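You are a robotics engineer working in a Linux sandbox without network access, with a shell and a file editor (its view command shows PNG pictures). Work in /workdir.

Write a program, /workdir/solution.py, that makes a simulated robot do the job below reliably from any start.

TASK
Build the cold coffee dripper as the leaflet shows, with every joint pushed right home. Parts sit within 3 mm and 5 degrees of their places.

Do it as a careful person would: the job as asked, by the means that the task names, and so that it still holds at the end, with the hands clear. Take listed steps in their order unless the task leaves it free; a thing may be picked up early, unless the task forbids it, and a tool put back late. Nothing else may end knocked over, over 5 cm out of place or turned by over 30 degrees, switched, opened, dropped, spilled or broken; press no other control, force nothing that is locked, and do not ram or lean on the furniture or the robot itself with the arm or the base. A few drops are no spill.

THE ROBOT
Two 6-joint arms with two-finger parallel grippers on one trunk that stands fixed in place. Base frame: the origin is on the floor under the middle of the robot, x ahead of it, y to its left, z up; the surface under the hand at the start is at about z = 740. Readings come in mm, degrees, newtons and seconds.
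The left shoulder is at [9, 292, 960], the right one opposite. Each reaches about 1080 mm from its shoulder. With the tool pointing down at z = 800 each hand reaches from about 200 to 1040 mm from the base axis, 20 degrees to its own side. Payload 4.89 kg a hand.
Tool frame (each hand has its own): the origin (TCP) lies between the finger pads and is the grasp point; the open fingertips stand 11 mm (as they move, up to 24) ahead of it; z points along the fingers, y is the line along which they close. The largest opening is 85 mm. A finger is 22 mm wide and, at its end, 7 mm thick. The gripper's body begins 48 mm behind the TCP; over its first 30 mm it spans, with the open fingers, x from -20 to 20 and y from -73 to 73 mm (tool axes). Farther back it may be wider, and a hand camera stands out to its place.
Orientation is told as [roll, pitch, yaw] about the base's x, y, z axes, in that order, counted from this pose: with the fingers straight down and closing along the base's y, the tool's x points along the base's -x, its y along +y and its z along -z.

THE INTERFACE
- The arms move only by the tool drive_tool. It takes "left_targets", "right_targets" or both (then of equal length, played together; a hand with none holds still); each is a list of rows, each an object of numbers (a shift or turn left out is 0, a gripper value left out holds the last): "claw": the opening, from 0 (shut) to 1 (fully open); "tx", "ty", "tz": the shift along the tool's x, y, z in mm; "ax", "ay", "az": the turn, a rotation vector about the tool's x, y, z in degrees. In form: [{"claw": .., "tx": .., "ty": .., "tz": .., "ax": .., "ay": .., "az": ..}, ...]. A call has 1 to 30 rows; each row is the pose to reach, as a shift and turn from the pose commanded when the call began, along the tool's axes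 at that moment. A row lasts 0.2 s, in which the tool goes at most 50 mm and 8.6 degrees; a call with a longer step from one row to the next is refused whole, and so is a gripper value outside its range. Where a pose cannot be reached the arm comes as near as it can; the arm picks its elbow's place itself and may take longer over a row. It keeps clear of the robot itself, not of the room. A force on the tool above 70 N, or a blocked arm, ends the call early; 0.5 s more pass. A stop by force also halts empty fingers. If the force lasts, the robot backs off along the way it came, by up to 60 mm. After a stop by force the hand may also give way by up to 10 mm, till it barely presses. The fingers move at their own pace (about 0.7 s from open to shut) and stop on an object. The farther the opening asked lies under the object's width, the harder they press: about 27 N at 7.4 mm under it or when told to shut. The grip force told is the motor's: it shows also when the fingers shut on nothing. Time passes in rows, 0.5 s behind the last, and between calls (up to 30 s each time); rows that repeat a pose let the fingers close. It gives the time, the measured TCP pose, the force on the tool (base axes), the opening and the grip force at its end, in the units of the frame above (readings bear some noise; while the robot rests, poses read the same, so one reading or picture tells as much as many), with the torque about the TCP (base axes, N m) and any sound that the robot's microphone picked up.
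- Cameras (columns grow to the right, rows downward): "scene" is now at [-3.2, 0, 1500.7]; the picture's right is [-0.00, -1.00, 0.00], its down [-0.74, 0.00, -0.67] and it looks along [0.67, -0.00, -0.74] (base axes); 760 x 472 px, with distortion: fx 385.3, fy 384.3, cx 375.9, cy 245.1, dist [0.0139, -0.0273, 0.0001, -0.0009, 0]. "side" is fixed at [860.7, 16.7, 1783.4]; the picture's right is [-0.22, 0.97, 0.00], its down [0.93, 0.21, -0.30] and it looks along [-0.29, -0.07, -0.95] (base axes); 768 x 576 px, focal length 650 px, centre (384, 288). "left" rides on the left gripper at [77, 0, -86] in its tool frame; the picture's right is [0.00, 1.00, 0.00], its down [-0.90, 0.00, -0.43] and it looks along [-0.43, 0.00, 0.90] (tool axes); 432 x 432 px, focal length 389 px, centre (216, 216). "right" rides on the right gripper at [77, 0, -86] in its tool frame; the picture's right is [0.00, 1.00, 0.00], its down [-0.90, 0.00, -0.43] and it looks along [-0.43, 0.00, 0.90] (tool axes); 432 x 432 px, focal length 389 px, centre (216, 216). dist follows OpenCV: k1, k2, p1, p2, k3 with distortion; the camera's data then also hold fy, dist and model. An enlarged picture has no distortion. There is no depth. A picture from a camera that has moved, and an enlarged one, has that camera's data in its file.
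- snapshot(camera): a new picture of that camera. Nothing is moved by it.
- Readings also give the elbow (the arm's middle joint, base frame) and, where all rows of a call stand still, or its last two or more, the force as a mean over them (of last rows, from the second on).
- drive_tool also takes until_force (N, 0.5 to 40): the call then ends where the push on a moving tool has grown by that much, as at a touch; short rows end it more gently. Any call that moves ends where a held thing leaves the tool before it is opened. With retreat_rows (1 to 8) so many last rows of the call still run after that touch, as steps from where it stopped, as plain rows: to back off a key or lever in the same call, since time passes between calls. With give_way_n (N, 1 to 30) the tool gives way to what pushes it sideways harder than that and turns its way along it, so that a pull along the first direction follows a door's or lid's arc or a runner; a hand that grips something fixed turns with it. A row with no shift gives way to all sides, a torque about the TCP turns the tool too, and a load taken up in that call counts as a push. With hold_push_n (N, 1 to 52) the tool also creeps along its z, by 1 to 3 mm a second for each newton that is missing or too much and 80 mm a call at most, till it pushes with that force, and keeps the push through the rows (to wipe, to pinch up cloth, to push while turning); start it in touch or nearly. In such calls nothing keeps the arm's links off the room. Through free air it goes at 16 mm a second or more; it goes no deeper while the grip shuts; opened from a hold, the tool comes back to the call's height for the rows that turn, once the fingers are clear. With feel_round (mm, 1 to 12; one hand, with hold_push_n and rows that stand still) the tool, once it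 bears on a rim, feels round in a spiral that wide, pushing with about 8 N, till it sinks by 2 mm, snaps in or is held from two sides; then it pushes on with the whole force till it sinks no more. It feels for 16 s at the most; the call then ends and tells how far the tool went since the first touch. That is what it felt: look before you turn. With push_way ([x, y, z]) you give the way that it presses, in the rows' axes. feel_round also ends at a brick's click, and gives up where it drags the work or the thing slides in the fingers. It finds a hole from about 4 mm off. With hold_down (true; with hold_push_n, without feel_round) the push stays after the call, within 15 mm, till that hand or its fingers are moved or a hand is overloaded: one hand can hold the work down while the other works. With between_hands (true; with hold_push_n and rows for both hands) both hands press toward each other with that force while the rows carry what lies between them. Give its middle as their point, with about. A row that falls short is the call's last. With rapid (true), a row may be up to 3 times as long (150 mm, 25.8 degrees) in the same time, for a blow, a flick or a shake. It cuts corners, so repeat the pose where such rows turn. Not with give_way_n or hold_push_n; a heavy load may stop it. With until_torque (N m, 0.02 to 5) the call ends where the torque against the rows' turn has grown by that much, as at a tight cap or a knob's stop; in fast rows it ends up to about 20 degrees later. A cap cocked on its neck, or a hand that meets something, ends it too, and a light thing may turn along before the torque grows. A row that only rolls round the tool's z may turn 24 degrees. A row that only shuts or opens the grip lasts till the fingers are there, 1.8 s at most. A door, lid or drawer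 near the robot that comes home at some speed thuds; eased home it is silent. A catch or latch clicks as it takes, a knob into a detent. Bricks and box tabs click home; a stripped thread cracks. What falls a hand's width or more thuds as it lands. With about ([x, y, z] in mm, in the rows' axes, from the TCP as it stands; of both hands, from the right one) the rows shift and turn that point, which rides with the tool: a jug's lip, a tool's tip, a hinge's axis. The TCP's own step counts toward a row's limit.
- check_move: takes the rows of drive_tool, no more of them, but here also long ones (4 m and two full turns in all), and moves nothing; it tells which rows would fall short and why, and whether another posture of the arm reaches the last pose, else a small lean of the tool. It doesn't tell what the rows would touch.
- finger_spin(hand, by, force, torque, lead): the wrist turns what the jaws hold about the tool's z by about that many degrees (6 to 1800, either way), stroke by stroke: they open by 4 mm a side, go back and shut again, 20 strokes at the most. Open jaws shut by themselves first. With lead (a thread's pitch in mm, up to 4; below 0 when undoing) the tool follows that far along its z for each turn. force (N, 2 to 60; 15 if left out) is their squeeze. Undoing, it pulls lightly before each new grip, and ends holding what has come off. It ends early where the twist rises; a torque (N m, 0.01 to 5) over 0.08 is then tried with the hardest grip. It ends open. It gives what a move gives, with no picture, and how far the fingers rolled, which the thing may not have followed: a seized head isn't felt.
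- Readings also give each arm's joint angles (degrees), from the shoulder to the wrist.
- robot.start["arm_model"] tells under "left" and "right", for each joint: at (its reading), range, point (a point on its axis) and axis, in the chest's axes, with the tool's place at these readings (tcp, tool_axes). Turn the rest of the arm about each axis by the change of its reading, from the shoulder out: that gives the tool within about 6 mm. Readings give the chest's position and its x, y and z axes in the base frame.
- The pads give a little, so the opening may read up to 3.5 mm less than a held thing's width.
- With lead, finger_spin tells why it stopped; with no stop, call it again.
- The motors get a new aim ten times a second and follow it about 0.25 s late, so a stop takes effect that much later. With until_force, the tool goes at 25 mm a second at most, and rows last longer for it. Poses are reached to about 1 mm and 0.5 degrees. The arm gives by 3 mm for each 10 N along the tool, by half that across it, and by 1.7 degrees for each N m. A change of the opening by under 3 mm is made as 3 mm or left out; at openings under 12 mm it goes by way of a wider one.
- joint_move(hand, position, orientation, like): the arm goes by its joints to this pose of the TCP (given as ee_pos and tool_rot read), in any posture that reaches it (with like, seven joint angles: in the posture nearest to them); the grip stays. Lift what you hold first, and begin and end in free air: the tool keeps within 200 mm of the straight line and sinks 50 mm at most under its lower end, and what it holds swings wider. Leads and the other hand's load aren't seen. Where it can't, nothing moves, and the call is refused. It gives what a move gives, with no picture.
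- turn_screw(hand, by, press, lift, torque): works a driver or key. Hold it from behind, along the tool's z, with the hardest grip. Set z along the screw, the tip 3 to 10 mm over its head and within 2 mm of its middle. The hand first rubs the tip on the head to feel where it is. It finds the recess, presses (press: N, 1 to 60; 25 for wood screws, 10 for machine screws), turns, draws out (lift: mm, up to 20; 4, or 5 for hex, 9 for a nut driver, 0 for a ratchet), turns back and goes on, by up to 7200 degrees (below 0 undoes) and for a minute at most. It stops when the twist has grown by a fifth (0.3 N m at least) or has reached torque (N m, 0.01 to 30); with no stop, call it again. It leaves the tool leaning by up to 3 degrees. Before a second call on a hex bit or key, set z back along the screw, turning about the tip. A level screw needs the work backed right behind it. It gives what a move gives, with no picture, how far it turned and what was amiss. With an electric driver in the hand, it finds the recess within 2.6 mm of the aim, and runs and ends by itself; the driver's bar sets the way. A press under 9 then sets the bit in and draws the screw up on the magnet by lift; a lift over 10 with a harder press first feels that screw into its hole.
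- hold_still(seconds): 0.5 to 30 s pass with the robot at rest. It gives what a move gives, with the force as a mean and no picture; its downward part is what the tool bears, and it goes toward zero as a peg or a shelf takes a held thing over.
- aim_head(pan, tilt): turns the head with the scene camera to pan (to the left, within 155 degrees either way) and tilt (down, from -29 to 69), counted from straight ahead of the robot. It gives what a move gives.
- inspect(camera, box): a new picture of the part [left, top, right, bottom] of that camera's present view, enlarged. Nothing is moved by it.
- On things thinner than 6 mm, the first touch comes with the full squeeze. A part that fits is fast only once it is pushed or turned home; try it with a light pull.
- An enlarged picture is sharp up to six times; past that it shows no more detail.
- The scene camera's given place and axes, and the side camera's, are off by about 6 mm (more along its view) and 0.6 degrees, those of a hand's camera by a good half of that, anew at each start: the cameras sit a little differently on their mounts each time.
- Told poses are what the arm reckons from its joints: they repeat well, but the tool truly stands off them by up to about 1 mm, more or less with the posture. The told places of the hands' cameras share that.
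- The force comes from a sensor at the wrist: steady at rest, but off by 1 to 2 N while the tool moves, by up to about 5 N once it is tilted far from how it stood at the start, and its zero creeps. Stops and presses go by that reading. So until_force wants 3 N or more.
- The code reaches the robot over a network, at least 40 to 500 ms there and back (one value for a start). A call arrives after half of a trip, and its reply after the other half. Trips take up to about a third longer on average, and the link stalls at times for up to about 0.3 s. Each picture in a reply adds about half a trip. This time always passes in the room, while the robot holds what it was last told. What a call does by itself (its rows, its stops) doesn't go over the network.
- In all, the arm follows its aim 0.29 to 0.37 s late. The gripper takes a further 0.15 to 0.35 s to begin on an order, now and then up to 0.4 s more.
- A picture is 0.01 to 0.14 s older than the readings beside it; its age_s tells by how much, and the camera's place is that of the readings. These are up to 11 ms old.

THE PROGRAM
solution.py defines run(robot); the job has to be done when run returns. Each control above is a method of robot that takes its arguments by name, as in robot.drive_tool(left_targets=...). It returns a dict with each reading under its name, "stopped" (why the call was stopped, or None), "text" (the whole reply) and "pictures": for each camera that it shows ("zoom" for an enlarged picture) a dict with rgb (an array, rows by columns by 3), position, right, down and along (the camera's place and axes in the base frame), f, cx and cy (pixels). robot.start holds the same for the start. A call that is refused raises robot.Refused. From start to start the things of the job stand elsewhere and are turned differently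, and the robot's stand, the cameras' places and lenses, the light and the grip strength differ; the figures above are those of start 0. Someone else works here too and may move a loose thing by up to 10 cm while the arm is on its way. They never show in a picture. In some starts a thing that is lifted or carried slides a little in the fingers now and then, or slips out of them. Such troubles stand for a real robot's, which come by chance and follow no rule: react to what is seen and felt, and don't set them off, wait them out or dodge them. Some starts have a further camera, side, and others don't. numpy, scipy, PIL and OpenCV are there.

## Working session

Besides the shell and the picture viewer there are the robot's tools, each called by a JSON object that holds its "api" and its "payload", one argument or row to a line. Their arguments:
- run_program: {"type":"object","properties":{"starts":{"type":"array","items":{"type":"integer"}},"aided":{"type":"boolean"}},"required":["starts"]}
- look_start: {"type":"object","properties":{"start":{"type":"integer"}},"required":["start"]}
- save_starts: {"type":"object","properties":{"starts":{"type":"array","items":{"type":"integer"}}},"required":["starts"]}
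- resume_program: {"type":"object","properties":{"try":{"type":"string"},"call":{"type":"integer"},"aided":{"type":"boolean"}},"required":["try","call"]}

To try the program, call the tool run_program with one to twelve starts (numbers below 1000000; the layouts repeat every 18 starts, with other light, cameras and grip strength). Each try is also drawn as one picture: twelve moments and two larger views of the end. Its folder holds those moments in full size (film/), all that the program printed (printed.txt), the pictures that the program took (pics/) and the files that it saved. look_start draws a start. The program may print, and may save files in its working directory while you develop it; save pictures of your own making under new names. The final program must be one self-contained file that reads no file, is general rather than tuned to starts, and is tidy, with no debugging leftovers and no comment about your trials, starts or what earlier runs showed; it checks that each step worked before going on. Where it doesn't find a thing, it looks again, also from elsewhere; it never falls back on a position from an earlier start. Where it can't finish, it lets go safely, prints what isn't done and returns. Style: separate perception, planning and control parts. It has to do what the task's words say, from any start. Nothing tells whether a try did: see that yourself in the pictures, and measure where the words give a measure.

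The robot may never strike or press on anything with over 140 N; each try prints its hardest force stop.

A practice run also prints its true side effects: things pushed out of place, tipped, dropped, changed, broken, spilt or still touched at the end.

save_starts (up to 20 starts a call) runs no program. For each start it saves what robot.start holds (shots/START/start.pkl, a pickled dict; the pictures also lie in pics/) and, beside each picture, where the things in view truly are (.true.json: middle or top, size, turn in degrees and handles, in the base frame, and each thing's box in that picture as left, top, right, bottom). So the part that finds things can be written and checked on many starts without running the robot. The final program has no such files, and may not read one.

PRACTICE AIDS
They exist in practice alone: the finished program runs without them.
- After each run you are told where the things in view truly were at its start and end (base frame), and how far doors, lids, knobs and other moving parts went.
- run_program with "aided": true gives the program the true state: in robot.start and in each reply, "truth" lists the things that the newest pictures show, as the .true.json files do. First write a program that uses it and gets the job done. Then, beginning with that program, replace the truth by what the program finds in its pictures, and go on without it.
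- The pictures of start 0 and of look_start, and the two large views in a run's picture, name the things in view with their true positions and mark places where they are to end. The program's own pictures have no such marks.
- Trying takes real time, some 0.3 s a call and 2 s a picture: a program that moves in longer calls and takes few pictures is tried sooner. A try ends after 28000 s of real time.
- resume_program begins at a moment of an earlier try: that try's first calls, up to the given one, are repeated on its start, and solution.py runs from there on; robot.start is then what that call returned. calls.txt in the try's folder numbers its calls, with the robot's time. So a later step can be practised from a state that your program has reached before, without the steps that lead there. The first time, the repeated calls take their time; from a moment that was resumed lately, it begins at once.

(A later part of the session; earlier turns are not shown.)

```bash
cd /workdir && cat src/c_perception.py src/d_scene.py
```

```text
# ======================================================================================
# Perception
# ======================================================================================

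DIRECTIONS = 8
FIXED = 1e-4  # the spread of an unknown that is not to change


class View:
    """A picture with its pinhole camera. A hand's picture also knows the tool's pose."""

    def __init__(self, picture, camera, tool=None, opening=None):
        self.rgb, self.camera, self.tool = picture["rgb"], camera, tool
        self.focal = picture["f"]
        self.centre = np.array([picture["cx"], picture["cy"]]) - 0.5
        self.size = np.array(self.rgb.shape[1::-1])
        self.image = cv2.GaussianBlur(np.sqrt(self.rgb.astype(np.float32) + 8), (0, 0), 0.8)
        self.grain = float(np.median(np.linalg.norm(np.diff(self.image[::3], axis=1), axis=2)))
        self.blind = np.ones(self.rgb.shape[:2], np.uint8)
        self.blind[4:-4, 4:-4] = 0
        if tool is not None:
            for corners in self._finger_boxes(opening):
                self.cover(self.blind, apply(tool, corners))

    @staticmethod
    def _finger_boxes(opening):
        inner, tip = opening / 2, fingertip(opening)
        for side in (-1, 1):
            yield grid((-12, 12), side * (inner + np.array([-1, 8.5])), (tip - 39, tip + 1.5))
            yield grid((-9, 9), side * (inner + np.array([5, 18])), (tip - 39, tip - 5))
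            yield np.vstack([grid((-20, 20), side * (inner + np.array([0, 31])), (tip - 52, tip - 39)),
                             grid((-20, 20), (side * 8, side * 72), (-65,))])

    @property
    def eye(self):
        return self.camera[:3, 3]

    def pixels(self, points):
        """The picture's (column, row) of points in the camera's frame."""
        return points[..., :2] / np.maximum(points[..., 2:], 1) * self.focal + self.centre

    def project(self, points):
        return self.pixels(apply(inverse(self.camera), points))

    def cover(self, mask, points, margin=2):
        """Mark in the mask where the convex hull of the points shows."""
        outline = cv2.convexHull(np.clip(self.project(points), -2e4, 2e4).round().astype(np.int32))
        cv2.fillConvexPoly(mask, outline, 1)
        cv2.polylines(mask, [outline], True, 1, 2 * margin)

    def cover_body(self, mask, body):
        """Mark in the mask where the body shows; of the board, only its edges."""
        lines = body.shape.lines if body.shape is BOARD else [body.shape.hull]
        for points in (apply(body.pose, line) for line in lines):
            if apply(inverse(self.camera), points)[:, 2].min() > 20:
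                self.cover(mask, points, margin=round(1 + 1.5 * self.scale_at(points.mean(axis=0))))

    def scale_at(self, point):
        """Pixels to the mm."""
        return self.focal / max(apply(inverse(self.camera), point)[2], 100)

    def frames(self, points):
        """Which points lie within the picture's frame."""
        pixels = self.project(points)
        return ((pixels > 0) & (pixels < self.size)).all(axis=-1)

    @cached_property
    def edge_layers(self):
        """For each direction across an edge, how clearly each pixel shows one, from 0 to 1."""
        rows, columns = np.mgrid[-5:6, -5:6]
        slopes, rises = [], []
        for angle in np.arange(DIRECTIONS) * np.pi / DIRECTIONS:
            across = columns * np.cos(angle) + rows * np.sin(angle)
            along = rows * np.cos(angle) - columns * np.sin(angle)
            kernel = across * np.exp(-0.5 * (across / 0.7) ** 2 - 0.5 * (along / 2.2) ** 2)
            slope = np.linalg.norm(cv2.filter2D(self.image, -1, kernel / np.sum(kernel * across)), axis=2)
            slopes.append(slope)
            rises.append(slope - cv2.erode(slope, ((np.abs(along) < 0.6) & (np.abs(across) < 3.6)).astype(np.uint8)))
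        slopes, rises = np.array(slopes), np.maximum(np.array(rises) - (self.grain + 0.015), 0)
        return (slopes > 0.85 * slopes.max(axis=0)) * rises / (rises + 0.05 + self.grain)

    def shows(self, pixels):
        column, row = np.clip(pixels.round(), 0, self.size - 1).astype(int).T
        return self.blind[row, column] == 0

    def crossings(self, pixels, normals, reach):
        """Offsets (px) and weights of the sharp edges that cross each normal within reach."""
        offsets = np.arange(-round(reach) - 4, round(reach) + 4.1, 0.5)
        along = normals[:, ::-1] * (-1, 1)
        profiles = 0
        for step in (-3, -1.5, 0, 1.5, 3):
            at = ((pixels + step * along)[:, None] + normals[:, None] * offsets[:, None]).astype(np.float32)
            profiles += cv2.remap(self.image, at, None, cv2.INTER_LINEAR, borderMode=cv2.BORDER_REPLICATE) / 5
        slope = np.linalg.norm(profiles[:, 2:] - profiles[:, :-2], axis=2)
        window = np.ones((1, 13), np.uint8)
        highest, lowest = cv2.dilate(slope, window)[:, 1:-1], cv2.erode(slope, window)[:, 1:-1]
        before, here, after = slope[:, :-2], slope[:, 1:-1], slope[:, 2:]
        rise = np.maximum(here - lowest - (1.5 * self.grain + 0.015), 0)
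        peaks = (here >= before) & (here > after) & (here > 0.3 * highest)
        exact = offsets[2:-2] + 0.25 * (before - after) / np.minimum(before - 2 * here + after, -1e-6)
        return exact, peaks * rise / (rise + 0.08 + self.grain)


def project_edges(view, placed, points, tangents):
    """Pixels and unit normals of edge points; `placed` is their frame's pose before the camera."""
    pixels = view.pixels(apply(placed, points))
    along = unit(view.pixels(apply(placed, points + 0.1 * tangents)) - pixels)
    return pixels, along[:, ::-1] * (1, -1)


def unhidden(points, eye, others):
    """Which points none of the other bodies hides from the eye."""
    seen = np.ones(len(points), bool)
    if len(points):
        middle = points.mean(axis=0)
        spread = np.linalg.norm(points - middle, axis=1).max()
        for body in others:
            off_sight = np.linalg.norm(np.cross(body.middle - eye, unit(middle - eye)))
            if off_sight < spread + body.shape.radius:
                seen &= ~body.hides(points, eye)
    return seen


class Sighting:
    """A shape in one view. `placing` gives its pose before the camera for a vector of unknowns."""

    def __init__(self, shape, view, placing, others=()):
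        self.shape, self.view, self.placing, self.others = shape, view, placing, others

    def match(self, unknowns, reach):
        """Collect the picture's edges within reach (mm) of the shape's; False if few are in sight."""
        view, placed = self.view, self.placing(unknowns)
        self.scale = view.focal / max(apply(placed, self.shape.middle)[2], 50)
        gap = 2.5 if self.shape.radius < 150 else 10
        points, tangents = self.shape.edges(inverse(placed)[:3, 3], gap)
        pixels, normals = project_edges(view, placed, points, tangents)
        keep = view.shows(pixels) & unhidden(apply(view.camera @ placed, points), view.eye, self.others)
        self.points, self.pixels, self.normals = points[keep], pixels[keep], normals[keep]
        if keep.sum() < 12:
            return False
        self.offsets, self.weights = view.crossings(self.pixels, self.normals, reach * self.scale)
        self.matched_at = unknowns.copy()
        self.slopes = np.array([self.moved(unknowns + 0.01 * axis) / 0.01 for axis in np.eye(len(unknowns))]).T
        return True

    def moved(self, unknowns):
        """How far (px) each edge point lies along its normal from where it was matched."""
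        pixels = self.view.pixels(apply(self.placing(unknowns), self.points))
        return np.sum((pixels - self.pixels) * self.normals, axis=1)

    def pull(self, unknowns, blur):
        """The normal equations that draw the edge points to the edges within about blur (mm)."""
        width = max(blur * self.scale, 0.7)
        misses = self.offsets - (self.slopes @ (unknowns - self.matched_at))[:, None]
        kernel = self.weights * np.exp(-0.5 * (misses / width) ** 2)
        total = kernel.sum(axis=1)
        weighted = self.slopes.T * (total / (total + 0.3) / (3 * width) ** 2)
        return weighted @ self.slopes, weighted @ ((kernel * misses).sum(axis=1) / (total + 1e-9))

    def hits(self, unknowns):
        """For each edge point, how well the picture bears it out, from 0 to 1."""
        near = np.abs(self.offsets - self.moved(unknowns)[:, None]) < max(0.5 * self.scale, 1.0)
        return np.minimum((self.weights * near).max(axis=1) * 2, 1)


def adjust(sightings, spread, reach):
    """The unknowns, expected within `spread` of zero, that lay the shapes' edges on the pictures'.

    Also gives the hits of each sighting that is in sight.
    """
    unknowns, stiffness = np.zeros(len(spread)), np.diag(1 / np.square(spread))
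    for stage in (reach, reach / 2, 1.0):
        active = [sighting for sighting in sightings if sighting.match(unknowns, stage * 1.3)]
        for blur in np.geomspace(stage * 0.6, stage * 0.25, 7):
            pulls = [sighting.pull(unknowns, blur) for sighting in active]
            unknowns = unknowns + np.linalg.solve(stiffness + sum(p[0] for p in pulls),
                                                  sum(p[1] for p in pulls) - stiffness @ unknowns)
    return unknowns, [sighting.hits(unknowns) for sighting in active]


@dataclass
class Fit:
    """A measured pose, the move from the guess to it, and the share of edges that are borne out."""
    pose: np.ndarray
    move: np.ndarray
    support: float


def support_of(hits):
    return float(sum(h.sum() for h in hits) / (sum(len(h) for h in hits) + 10))


def fit(bodies, views, spread, others=(), reach=3.0, frame=None):
    """Refine the first body's pose; the rest move along with it.

    They may shift and turn by about `spread` in `frame`, else about the first one's middle.
    """
    frame = shift(*bodies[0].middle) if frame is None else frame

    def placing(view, body):
        outer, inner = inverse(view.camera) @ frame, inverse(frame) @ body.pose
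        return lambda unknowns: outer @ twist(unknowns) @ inner

    sightings = [Sighting(body.shape, view, placing(view, body), [o for o in (*others, *bodies) if o is not body])
                 for view in views for body in bodies]
    unknowns, hits = adjust(sightings, spread, reach)
    move = frame @ twist(unknowns) @ inverse(frame)
    return Fit(move @ bodies[0].pose, move, support_of(hits))


def calibrate_hand(views, base_pose, mount):
    """The camera's pose on the tool, and the base's Fit, from views of the base out of several poses."""
    def placing(view):
        outer = inverse(view.tool) @ base_pose
        return lambda x: inverse(mount @ twist(x[4:])) @ outer @ twist([*x[:3], 0, 0, x[3]])

    sightings = [Sighting(BASE, view, placing(view)) for view in views]
    unknowns, hits = adjust(sightings, (10, 10, 3, 2, 5, 5, 5, 0.5, 0.5, 0.5), reach=6.0)
    measured = base_pose @ twist([*unknowns[:3], 0, 0, unknowns[3]])
    return mount @ twist(unknowns[4:]), Fit(measured, measured @ inverse(base_pose), support_of(hits))


class EdgeMap:
    """For each pixel and direction, whether a view shows an edge near it that no known body explains."""

    def __init__(self, view, tolerance, known):
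        self.view = view
        covered = view.blind.copy()
        for body in known:
            view.cover_body(covered, body)
        radius = max(1, round(tolerance))
        disc = cv2.getStructuringElement(cv2.MORPH_ELLIPSE, (2 * radius + 1,) * 2)
        self.open = 1 - covered
        near = np.array([cv2.GaussianBlur(cv2.dilate(layer * self.open, disc), (0, 0), radius / 2)
                         for layer in view.edge_layers])
        self.near = (near - 0.4 * np.roll(near, DIRECTIONS // 2, axis=0)) * self.open

    def cells(self, points):
        """The (rows, columns) at which points in the camera's frame show."""
        column, row = np.moveaxis(np.clip(self.view.pixels(points) + 0.5, 0, self.view.size - 1).astype(int), -1, 0)
        return row, column

    def clutter(self, places, radius):
        """The mean edge strength within radius (px) of each place, and how much of that is in sight."""
        cells, box = self.cells(apply(inverse(self.view.camera), places)), (2 * round(radius) + 1,) * 2
        return [cv2.blur(layer, box, borderType=cv2.BORDER_CONSTANT)[cells]
                for layer in (self.near.max(axis=0), self.open.astype(np.float32))]

    def score(self, shape, start, shifts):
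        """For each shift of the start pose, the edges' summed strength and how many are in sight."""
        into = inverse(self.view.camera)
        placed = into @ shift(*shifts.mean(axis=0)) @ start
        points, tangents = shape.edges(inverse(placed)[:3, 3], 6 if shape.radius < 150 else 20)
        normals = project_edges(self.view, placed, points, tangents)[1]
        layers = np.round(np.arctan2(normals[:, 1], normals[:, 0]) / np.pi * DIRECTIONS).astype(int) % DIRECTIONS
        row, column = self.cells(apply(into @ start, points).astype(np.float32)
                                 + (shifts @ into[:3, :3].T).astype(np.float32)[:, None])
        return self.near[layers, row, column].sum(axis=1), self.open[row, column].sum(axis=1)


def edge_maps(views, near, tolerance, known=()):
    """The views' EdgeMaps with a tolerance in mm, as it shows at the point `near`."""
    return [EdgeMap(view, tolerance * view.scale_at(near), known) for view in views]


def likely_poses(shape, trials, maps, count, apart):
    """The poses that match best and differ by `apart` (mm). A trial is a pose and shifts of it."""
    matches = []
    for start, shifts in trials:
        sums = [edge_map.score(shape, start, shifts) for edge_map in maps
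                if edge_map.view.frames(apply(start, shape.middle) + shifts).any()]
        if sums:
            strength, in_sight = np.sum(sums, axis=0)
            scores = strength / (in_sight + 25)
            matches += [(scores[i], shift(*shifts[i]) @ start) for i in np.argsort(-scores)[:3]]
    chosen = []
    for _, match in sorted(matches, key=lambda scored: -scored[0]):
        if all(shape.difference(match, other) > apart for other in chosen):
            chosen.append(match)
            if len(chosen) == count:
                break
    return chosen


def best_fit(shape, guesses, views, spread, others=(), frame=None):
    fits = [fit([Body(shape, guess)], views, spread, others, frame=frame) for guess in guesses]
    return max(fits, key=lambda found: found.support, default=Fit(None, None, 0.0))


def set_down(shape, attitudes, places, ground):
    """Trials with the shape's middle over each place, resting on the ground in each attitude."""
    tiles = np.unique(places // 120, axis=0, return_inverse=True)[1].ravel()
    for attitude in attitudes:
        start = attitude @ shift(*-shape.middle)
        hull = apply(start, shape.hull)
        low = hull[hull[:, 2] < hull[:, 2].min() + 10.5]
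        shifts = np.c_[places, (ground(places[:, None] + low[:, :2]) - low[:, 2]).max(axis=1)]
        for tile in np.unique(tiles):
            yield start, shifts[tiles == tile]


def leaning(shape, tilts):
    """Attitudes of a round shape with its axis tilted by these angles toward all sides."""
    return [turn(z=azimuth) @ turn(y=tilt) for tilt in tilts
            for azimuth in np.linspace(0, 360, 1 + int(0.7 * shape.radius * np.sin(np.radians(tilt))), endpoint=False)]


def usual_attitudes(shape):
    if shape.is_round:
        return [np.eye(4)]
    lying = turn(x=90) if isinstance(shape, Upright) else np.eye(4)
    return [turn(z=yaw) @ lying for yaw in range(0, 180, 5)]


def all_attitudes(shape):
    if shape.is_round:
        return leaning(shape, (0, *RESTING_TILTS[shape]))
    tips = [turn(y=tilt) for tilt in (-18, -9, 0, 9, 18)] + [turn(x=tilt) for tilt in (-7, 7)]
    return [turn(z=yaw) @ tip @ usual_attitudes(shape)[0] for yaw in range(0, 180, 6) for tip in tips]


class Scene:
    """What is known of the things on the table."""

    def __init__(self):
        self.parts = new_kit()
        self.base = self.parts["base"]
        self.base.mounted = True
        self.table = Body(TABLE, shift(600, 0, TABLE_Z - TABLE.height))
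        self.board, self.leaflet, self.fixtures = Body(BOARD), Body(LEAFLET), []

    def lay_out(self, base_pose):
        """Place the board, its fixtures and the uprights in their holders round the base."""
        self.base.pose = base_pose
        self.board.pose = base_pose @ BOARD_FOOT
        self.table.pose[2, 3] = self.board.pose[2, 3] - TABLE.height
        self.fixtures = [Body(shape, base_pose @ place) for shape, place in FIXTURES]
        for shape, ys in HOLDER_YS.items():
            for part, y in zip((part for part in self.parts.values() if part.shape is shape), ys):
                part.pose = base_pose @ shift(HOLDER_X, y, 1.5)

    @property
    def tower(self):
        return [part for part in self.parts.values() if part.mounted]

    def move_tower(self, move):
        for part in self.tower:
            part.pose = move @ part.pose

    def things(self, but=None):
        """The known bodies that stand on the ground."""
        bodies = [*self.parts.values(), *self.fixtures, self.leaflet]
        return [body for body in bodies if body.pose is not None and body is not but]

    def grounds(self):
        return [body for body in (self.table, self.board) if body.pose is not None]

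    def bodies(self, but=None):
        return self.things(but) + self.grounds()

    def ground(self, places):
        """The height of the board or the table at places (x, y)."""
        board = self.board.pose
        on_board = (np.abs((places - board[:2, 3]) @ board[:2, :2]) < BOARD.half[:2]).all(axis=-1)
        return board[2, 3] + BOARD.height * on_board

    def settled(self, shape, measured):
        """A measured pose, raised if it would reach into the ground."""
        hull = apply(measured, shape.hull)
        return shift(z=np.clip((self.ground(hull[:, :2]) - hull[:, 2]).max(), 0, 1.5)) @ measured

    def zones(self):
        """The corners of patches that together cover where parts may lie."""
        frame = self.board.pose
        return [apply(frame, grid((x - 130, x + 130), (y - 180, y + 180), (0, 70)))
                for y in (340, 0, -340) for x in (-115, 115)]

    def find_base(self, views, places, yaws):
        height = TABLE_Z + BOARD.height
        trials = set_down(BASE, [turn(z=yaw) for yaw in yaws], places, lambda at: np.full(at.shape[:-1], height))
        maps = edge_maps(views, (*places.mean(axis=0), height), 4)
        return best_fit(BASE, likely_poses(BASE, trials, maps, 4, 8), views, (8, 8, 4, FIXED, FIXED, 3))

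    def find_leaflet(self, views):
        frame = self.board.pose
        shifts = grid(np.arange(160, 330, 6), np.arange(-220, 220, 6), (0,)) @ frame[:3, :3].T
        trials = [(frame @ turn(z=yaw) @ LEAFLET_LEAN, shifts) for yaw in range(-24, 25, 2)]
        maps = edge_maps(views, apply(frame, (300, 0, 130)), 6)
        return best_fit(LEAFLET, likely_poses(LEAFLET, trials, maps, 4, 10), views, (8, 8, 2, 0.5, 1, 2))

    def places_round(self, middle, half_x, half_y):
        """A fine grid of places (x, y), along the board's axes."""
        offsets = grid(np.arange(-half_x, half_x + 1, 4), np.arange(-half_y, half_y + 1, 4))
        return middle[:2] + offsets @ self.board.pose[:2, :2].T

    def busy_places(self, maps, places, others, count):
        """So many of the free places round which the views show the most unexplained edges."""
        points = np.c_[places, self.ground(places) + 25]
        clutter, in_sight = np.sum([edge_map.clutter(points, 25 * edge_map.view.scale_at(points.mean(axis=0)))
                                    * edge_map.view.frames(points)[None] for edge_map in maps], axis=0)
        free = np.min([body.distance(points) for body in others], axis=0) > 5
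        return places[np.argsort(-free.astype(float) * clutter / (in_sight + 0.5))[:count]]

    def search(self, part, views, places, attitudes, count):
        """The best Fit of a part that rests over one of the places in one of the attitudes."""
        others = self.things(but=part)
        maps = edge_maps(views, (*places.mean(axis=0), TABLE_Z + 30), 3, others + [self.board])
        trials = set_down(part.shape, attitudes, self.busy_places(maps, places, others, count), self.ground)
        return best_fit(part.shape, likely_poses(part.shape, trials, maps, 10, 4), views, (4, 4, 2, 6, 6, 6), others)

    def find(self, missing, views, places):
        """Give poses to those of the missing parts that the views show, the clearest first."""
        def overlap(part, found, other):
            return other.distance(apply(found.pose, part.shape.middle)) < 15

        for part in missing:
            part.pose = None
        for attitudes, count, enough in ((usual_attitudes, 5000, 0.65), (all_attitudes, 1500, 0.45)):
            fits, sought = {}, [part for part in missing if part.pose is None]
            while sought:
                fits.update({part: self.search(part, views, places, attitudes(part.shape), count)
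                             for part in sought if part not in fits})
                best = max(sought, key=lambda part: fits[part].support)
                note("find", attitudes.__name__, best, fits[best])  #DBG
                if fits[best].support < enough:
                    break
                best.pose = fits[best].pose
                sought.remove(best)
                fits = {part: found for part, found in fits.items()
                        if found.support > 0 and not overlap(part, found, best)}

    def refine(self, part, views):
        """The best Fit of a part that is within a centimetre of where it is thought to be."""
        others, about = self.things(but=part), shift(*part.middle)
        turns = [np.zeros(3), *(angle * axis for angle in (-5, 5) for axis in np.eye(3))]
        shifts = grid(np.arange(-10, 11, 2), np.arange(-10, 11, 2), (-3, 0, 3))
        trials = [(about @ turn(*angles) @ inverse(about) @ part.pose, shifts) for angles in turns]
        guesses = likely_poses(part.shape, trials, edge_maps(views, part.middle, 1.5), 5, 2)
        return best_fit(part.shape, [part.pose, *guesses], views, (3, 3, 2, 4, 4, 4), others)

    def refine_held(self, part, view):
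        """The best Fit of a part that may have slid or swung between the finger pads."""
        tool = view.tool
        shifts = grid(np.arange(-12, 13, 2), (0,), np.arange(-6, 17, 2)) @ tool[:3, :3].T
        trials = [(tool @ turn(y=angle) @ inverse(tool) @ part.pose, shifts) for angle in range(-21, 22, 3)]
        guesses = likely_poses(part.shape, trials, edge_maps([view], part.middle, 1.5), 5, 2)
        return best_fit(part.shape, [part.pose, *guesses], [view], (2, 0.4, 1, 0.4, 2, 0.4), frame=tool)
```

```bash
cd /workdir && cat src/e_planning.py src/f_control.py
```

```text
# ======================================================================================
# Planning
# ======================================================================================

@dataclass
class Posture:
    """How an arm stands at a stack of tool poses. Strain is 0 at ease and 1 at a joint's limit."""
    strain: np.ndarray
    roll: np.ndarray
    links: np.ndarray


class Arm:
    """The kinematics of one arm, with the elbow up."""

    UPPER, FORE, OFFSET, WRIST, TOOL = 425.0, 392.0, 134.0, 100.0, 242.0
    LINK_RADII = np.array([58, 58, 58, 52, 50, 50, 55])

    def __init__(self, side, start):
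        chest = pose(start["chest position"], np.array(start["chest axes"]).T)
        self.foot = apply(chest, start["arm_model"][side]["point"][0])
        self.sign = 1 if side == "left" else -1
        self.rest = shift(*self.foot + (360, self.sign * 180, 120)) @ turn(z=self.sign * 30) @ POINTING_DOWN

    def _frame(self, places, axes):
        """The wrist's centre, the way ahead of the arm, its left, and the wrist's middle axis."""
        centre = places - self.TOOL * axes
        x, y = (centre - self.foot)[:, :2].T
        heading = np.arctan2(y, x) + self.sign * np.arcsin(np.minimum(self.OFFSET / np.hypot(x, y), 1))
        ahead = np.c_[np.cos(heading), np.sin(heading), np.zeros_like(heading)]
        left = np.cross(UP, ahead)
        return centre, ahead, left, unit(np.cross(axes, left))

    def posture(self, tools):
        tools = np.reshape(tools, (-1, 4, 4))
        axes = tools[:, :3, 2]
        centre, ahead, left, middle = self._frame(tools[:, :3, 3], axes)
        knee = centre - self.WRIST * middle
        wrist = knee + self.sign * self.OFFSET * left
        out, up = np.sum((wrist - self.foot) * ahead, axis=1), wrist[:, 2] - self.foot[2]
        span = np.hypot(out, up)
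        bend = np.arccos(np.clip((span ** 2 - self.UPPER ** 2 - self.FORE ** 2) / (2 * self.UPPER * self.FORE), -1, 1))
        lift = np.arctan2(up, out) + np.arctan2(self.FORE * np.sin(bend), self.UPPER + self.FORE * np.cos(bend))
        elbow = self.foot + self.UPPER * (np.cos(lift)[:, None] * ahead + np.sin(lift)[:, None] * UP)
        roll = np.degrees(np.arctan2(-np.sum(middle * tools[:, :3, 1], axis=1),
                                     -np.sum(middle * tools[:, :3, 0], axis=1)))
        strain = np.max([np.zeros_like(span), (span - 730) / 80, (330 - span) / 120, (np.abs(roll) - 130) / 40,
                         (np.abs(angle_between(axes, left) - 90) - 35) / 30], axis=0)
        forearm = [wrist + share * (elbow - wrist) for share in (0, 0.2, 0.4, 0.6, 0.8)]
        return Posture(strain, roll, np.stack([centre, knee, *forearm], axis=1))

    def line(self, start, goal, step, step_angle):
        """Poses on the straight way to the goal; the wrist rolls the way round that it can."""
        rolls = self.posture([start, goal]).roll
        tilt = angle_between(start[:3, 2], goal[:3, 2])
        count = max(1, int(np.ceil(np.linalg.norm(goal[:3, 3] - start[:3, 3]) / step)))
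        count = max(count, int(np.ceil(np.hypot(tilt, rolls[1] - rolls[0]) / step_angle)))
        while True:
            share = np.linspace(0, 1, count + 1)[:, None]
            places = start[:3, 3] + share * (goal[:3, 3] - start[:3, 3])
            axes = unit(start[:3, 2] + share * (goal[:3, 2] - start[:3, 2]))
            middle, roll = self._frame(places, axes)[3], np.radians(rolls[0] + share * (rolls[1] - rolls[0]))
            x = -np.cos(roll) * middle - np.sin(roll) * np.cross(middle, axes)
            poses = np.tile(np.eye(4), (count + 1, 1, 1))
            poses[:, :3] = np.stack([x, np.cross(axes, x), axes, places], axis=2)
            turns = Rotation.from_matrix(poses[:, :3, :3])
            if np.degrees((turns[:-1].inv() * turns[1:]).magnitude().max()) <= step_angle or count > 400:
                return poses[1:]
            count += 1 + count // 5


def gripper_spheres(opening):
    """Rows of (x, y, z, radius) in the tool's frame that enclose the gripper and its camera."""
    inner, tip = opening / 2, fingertip(opening)
    finger = np.vstack([grid((-10, 0, 10), (inner + 1, inner + 6), (tip - 1,), (1,)),
                        grid((-7.5, 0, 7.5), (inner + 3.5,), tip - np.array([6, 14, 22, 30]), (3.5,)),
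                        grid((0,), (inner + 9,), tip - np.array([14, 24, 34]), (9,)),
                        grid((-8, 8), (inner + 17,), (tip - 48,), (13,)),
                        grid((0,), (15, 35, 54), (-68,), (20,))])
    body = [(0, 0, -95, 48), (0, 0, -135, 50), (0, 0, -185, 50), (82, 0, -97, 34), (50, 0, -105, 30)]
    return np.vstack([finger, finger * (1, -1, 1, 1), body])


def load_spheres(load):
    """The same for a held Body, whose pose is given in the tool's frame."""
    points = apply(load.pose, load.shape.hull)
    return np.c_[points, np.zeros(len(points))]


def clearance(arm, tools, spheres, bodies):
    """For each tool pose, how far the hand's spheres and the arm's links stay from the bodies."""
    tools = np.reshape(tools, (-1, 4, 4))
    centres = np.einsum("nij,kj->nki", tools[:, :3, :3], spheres[:, :3]) + tools[:, None, :3, 3]
    centres = np.concatenate([centres, arm.posture(tools).links], axis=1)
    radii = np.broadcast_to(np.r_[spheres[:, 3], arm.LINK_RADII], centres.shape[:2])
    gaps = np.full(radii.shape, 50.0)
    for body in bodies:
        near = np.linalg.norm(centres - body.middle, axis=-1) - radii - body.shape.radius < 50
        gaps[near] = np.minimum(gaps[near], body.distance(centres[near]) - radii[near])
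    return gaps.min(axis=1)


def plan_route(arm, start, goal, spheres, bodies):
    """Poses that lead to the goal: up, across at the lowest height that is clear, and down."""
    at_start, at_goal = clearance(arm, [start, goal], spheres, bodies)
    limit = max(1.0, arm.posture([start, goal]).strain.max() + 0.02)

    def lifted(tool, height, draw_in):
        inward = draw_in * unit((arm.foot - tool[:3, 3]) * (1, 1, 0))
        return shift(*inward[:2], max(height - tool[2, 3], 0)) @ tool

    def is_clear(a, b, margin):
        poses = np.vstack([[a], arm.line(a, b, 12, 6)])
        return arm.posture(poses).strain.max() < limit and clearance(arm, poses, spheres, bodies).min() >= margin

    for margin, slack in ((22, 2), (10, 7)):
        for draw_in in (0, 60, 150):
            for height in np.arange(min(start[2, 3], goal[2, 3]), 1300, 25):
                up, over = lifted(start, height, draw_in), lifted(goal, height, draw_in)
                if (is_clear(up, over, margin) and is_clear(start, up, min(margin, at_start) - slack)
                        and is_clear(over, goal, min(margin, at_goal) - slack)):
                    return [up, over, goal]
    raise Trouble("there is no clear way for the hand")


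def aiming(target, distance, yaw, lean):
    """The tool's pose that has the target in the middle of its camera's picture, at that distance."""
    attitude = turn(z=yaw) @ POINTING_DOWN @ turn(y=lean)
    return shift(*target - apply(attitude @ HAND_CAMERA, (0, 0, distance))) @ attitude


def plan_viewpoints(arm, start, points, distance, bodies, blockers, count=2, slant=28, used=()):
    """Tool poses from which the camera sees the points out of differing ways, at about that slant."""
    target = (points.min(axis=0) + points.max(axis=0)) / 2
    options = grid(distance * np.array([1, 1.2, 1.5]), np.arange(-180, 180, 20), (-25, -10, 5, 22))
    tools = np.array([aiming(target, *option) for option in options])
    posture = arm.posture(tools)
    gaps = clearance(arm, tools, gripper_spheres(FULL_OPENING), bodies)
    usable = (posture.strain < 0.9) & (gaps > 25)
    if not usable.any():
        raise Trouble("the camera cannot be brought there")
    tools, roll = tools[usable], posture.roll[usable]
    eyes = (tools @ HAND_CAMERA)[:, :3, 3]
    sample = points[::max(1, len(points) // 30)]
    hidden = np.array([1 - unhidden(sample, eye, blockers).mean() for eye in eyes])
    cost = (8 * hidden + posture.strain[usable] + 3 * options[usable, 0] / distance
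            + np.abs(angle_between(eyes - target, UP) - slant) / 25)
    chosen, last = [], arm.posture(start).roll[0]
    for eye in used:
        cost += np.maximum(30 - angle_between(eyes - target, eye - target), 0) / 15
    for _ in range(count):
        best = np.argmin(cost + np.abs(roll - last) / 150)
        cost += np.maximum(40 - angle_between(eyes - target, eyes[best] - target), 0) / 8
        last = roll[best]
        chosen.append(tools[best])
    return chosen


def grip_pose(shape, yaw, lean):
    """The tool's pose in the frame of the shape that it grips."""
    hold = HOLDS[shape]
    depth = hold.depth - FINGER_WIDTH / 2 * abs(np.sin(np.radians(lean)))
    return (shift(z=hold.height) @ turn(z=yaw) @ POINTING_DOWN @ turn(y=lean)
            @ shift(z=depth - fingertip(hold.width)))


def grip_yaws(shape):
    return np.arange(0, 360, 15) if shape.is_round else np.array([90, 270])


def equal_poses(part):
    """Poses that look the same as the part's own, to be gripped from their upper end."""
    shape, axis = part.shape, part.pose[:3, 2]
    if shape.is_round:
        level = unit(np.cross(UP, axis) + (0, 1e-6, 0))
        return [pose(part.pose[:3, 3], np.c_[np.cross(level, axis), level, axis])]
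    flipped = part.pose @ shift(z=shape.height) @ turn(x=180)
    return [each for each in (part.pose, flipped) if each[2, 2] > -0.5]


def awkwardness(arm, tools, ways, spheres, things, grounds):
    """A cost for each tool pose, infinite where it cannot be reached along any of its way.

    The ways are shifts of the tool, one list for all the poses.
    """
    poses = np.array([[way(tool) for way in ways] for tool in tools])
    strain = arm.posture(poses).strain.reshape(len(tools), -1).max(axis=1)
    gap, above = (clearance(arm, poses, spheres, bodies).reshape(len(tools), -1).min(axis=1)
                  for bodies in (things, grounds))
    cost = (2 * strain ** 2 + (np.maximum(14 - gap, 0) / 5) ** 2 + np.maximum(1.5 - above, 0)
            + (angle_between(tools[:, :3, 2], -UP) / 40) ** 2)
    return np.where((strain < 1) & (gap > 2) & (above > -0.5), cost, np.inf)


@dataclass
class Transfer:
    """How a part is to be moved: with which arm and finger opening, and how it is turned at its goal."""
    cost: float
    arm: Arm
    opening: float
    part_pose: np.ndarray
    grip: np.ndarray
    goal_turn: np.ndarray


STANDOFF = 75.0
RELEASE_PLAY = 14.0


def plan_transfer(arms, part, goal, things, grounds):
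    """The easiest Transfer of a part to a goal pose, or None."""
    shape, hold, yaws = part.shape, HOLDS[part.shape], grip_yaws(part.shape)
    backs = [lambda tool, back=back: tool @ shift(z=-back) for back in np.linspace(0, STANDOFF, 4)]
    above = [lambda tool: shift(z=part.entry + 30) @ tool]
    options = []
    for arm, lean in product(arms, hold.leans):
        grips = np.array([grip_pose(shape, yaw, lean) for yaw in yaws])
        setting = awkwardness(arm, goal @ grips, backs + above, gripper_spheres(hold.width + RELEASE_PLAY), things, grounds)
        for start, play in product(equal_poses(part), (27, 12)):
            opening = hold.width + play
            taking = awkwardness(arm, start @ grips, backs, gripper_spheres(opening), things, grounds)
            taking[clearance(arm, start @ grips, gripper_spheres(hold.width), grounds) < 0] = np.inf
            rolling = np.abs(arm.posture(start @ grips).roll[:, None] - arm.posture(goal @ grips).roll)
            reaching = np.linalg.norm(part.middle - arm.foot)
            costs = taking[:, None] + setting + rolling / 200 + abs(lean) / 30 + (27 - play) / 15 + reaching / 300
            take, put = np.unravel_index(np.argmin(costs), costs.shape)
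            options.append(Transfer(costs[take, put], arm, opening, start, grips[take], turn(z=yaws[put] - yaws[take])))
    return min((option for option in options if np.isfinite(option.cost)), key=lambda option: option.cost, default=None)


# ======================================================================================
# Control
# ======================================================================================

class Link:
    """The robot with its latest readings."""

    def __init__(self, robot):
        self.robot, self.state = robot, dict(robot.start)

    def call(self, control, **arguments):
        try:
            reply = getattr(self.robot, control)(**arguments)
        except self.robot.Refused as refusal:
            raise Trouble(f"the robot refused {control}: {refusal}") from refusal
        self.state.update(reply)
        return reply

    def enlargement(self, camera, pixels, size, smallest):
        """An enlarged picture that takes in the given pixels of a camera's whole view."""
        low, high = np.clip(pixels.min(axis=0), 0, size), np.clip(pixels.max(axis=0), 0, size)
        span = size * np.clip(((high - low) / size).max(), smallest, 1)
        corner = np.clip((low + high - span) / 2, 0, size - span)
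        box = [round(edge) for edge in (*corner, *corner + span)]
        return self.call("inspect", camera=camera, box=box)["pictures"]["zoom"]


def camera_pose(picture):
    axes = np.array([picture["right"], picture["down"], picture["along"]]).T
    return pose(picture["position"], Rotation.from_matrix(axes).as_matrix())


class Head:
    """The scene camera, with a correction of its told pose."""

    def __init__(self, link):
        self.link, self.correction = link, np.eye(4)
        self.whole = None

    def face(self, pan, tilt):
        self.link.call("aim_head", pan=pan, tilt=tilt)
        picture = self.link.call("snapshot", camera="scene")["pictures"]["scene"]
        self.whole = View(picture, camera_pose(picture))

    def look(self, points):
        picture = self.link.enlargement("scene", self.whole.project(points), self.whole.size, 1 / 6)
        return View(picture, self.correction @ camera_pose(picture))


class Hand:
    """One arm with its gripper and camera."""

    ROW_KEYS = ("tx", "ty", "tz", "ax", "ay", "az")
    ROWS_IN_A_CALL = 22

    def __init__(self, link, side):
        self.link, self.side = link, side
        self.arm = Arm(side, link.state)
        self.mount = HAND_CAMERA
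        self.aim = self.pose
        self.lens = link.state["pictures"][side]
        self.load = None

    def reading(self, name):
        return self.link.state[f"{self.side}_{name}"]

    @property
    def pose(self):
        turned = Rotation.from_euler("xyz", self.reading("tool_rot"), degrees=True)
        return pose(self.reading("ee_pos"), turned.as_matrix()) @ POINTING_DOWN

    @property
    def opening(self):
        return float(np.clip(self.reading("width"), 0, FULL_OPENING))

    @property
    def force(self):
        return np.array(self.reading("contact_force"))

    @property
    def spheres(self):
        own = gripper_spheres(self.opening)
        return own if self.load is None else np.vstack([own, load_spheres(self.load)])

    def look(self, points=None):
        """A picture, enlarged round the points if any are given."""
        tool = self.pose
        camera = tool @ self.mount
        if points is None:
            picture = self.link.call("snapshot", camera=self.side)["pictures"][self.side]
        else:
            whole = View(self.lens, camera)
            picture = self.link.enlargement(self.side, whole.project(points), whole.size, 1 / 3)
        return View(picture, camera, tool, self.opening)

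    def drive(self, poses, **options):
        """Send the poses as rows; gives the reason if the call was stopped."""
        back = inverse(self.aim)
        rows = [dict(zip(self.ROW_KEYS, map(float, untwist(back @ target)))) for target in poses]
        stopped = self.link.call("drive_tool", **{f"{self.side}_targets": rows}, **options)["stopped"]
        lag = untwist(inverse(poses[-1]) @ self.pose)
        strayed = stopped or "hold_push_n" in options or np.abs(lag).max() > 4
        self.aim = self.pose if strayed else poses[-1] @ twist(0.25 * lag)
        return stopped

    def move(self, *goals, step=40.0, **options):
        """Go through the goals in straight lines; gives the reason if the move was stopped."""
        poses = [p for a, b in zip([self.aim, *goals], goals) for p in self.arm.line(a, b, step, 7)]
        poses.append(goals[-1])
        for first in range(0, len(poses), self.ROWS_IN_A_CALL):
            stopped = self.drive(poses[first:first + self.ROWS_IN_A_CALL], **options)
            if stopped:
                return stopped
        return None

    def travel(self, goal, bodies, opening=None):
        """Go to the goal, clear of the bodies, with the fingers at that opening."""
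        if opening is not None and abs(opening - self.opening) > 2:
            self.set_opening(opening)
        stopped = self.move(*plan_route(self.arm, self.aim, goal, self.spheres, bodies))
        if stopped or np.abs(untwist(inverse(goal) @ self.pose)).max() > 5:
            raise Trouble(f"the {self.side} hand did not arrive ({stopped})")

    def set_opening(self, opening):
        self.link.call("drive_tool", **{f"{self.side}_targets": [{"claw": opening / FULL_OPENING}]})
```

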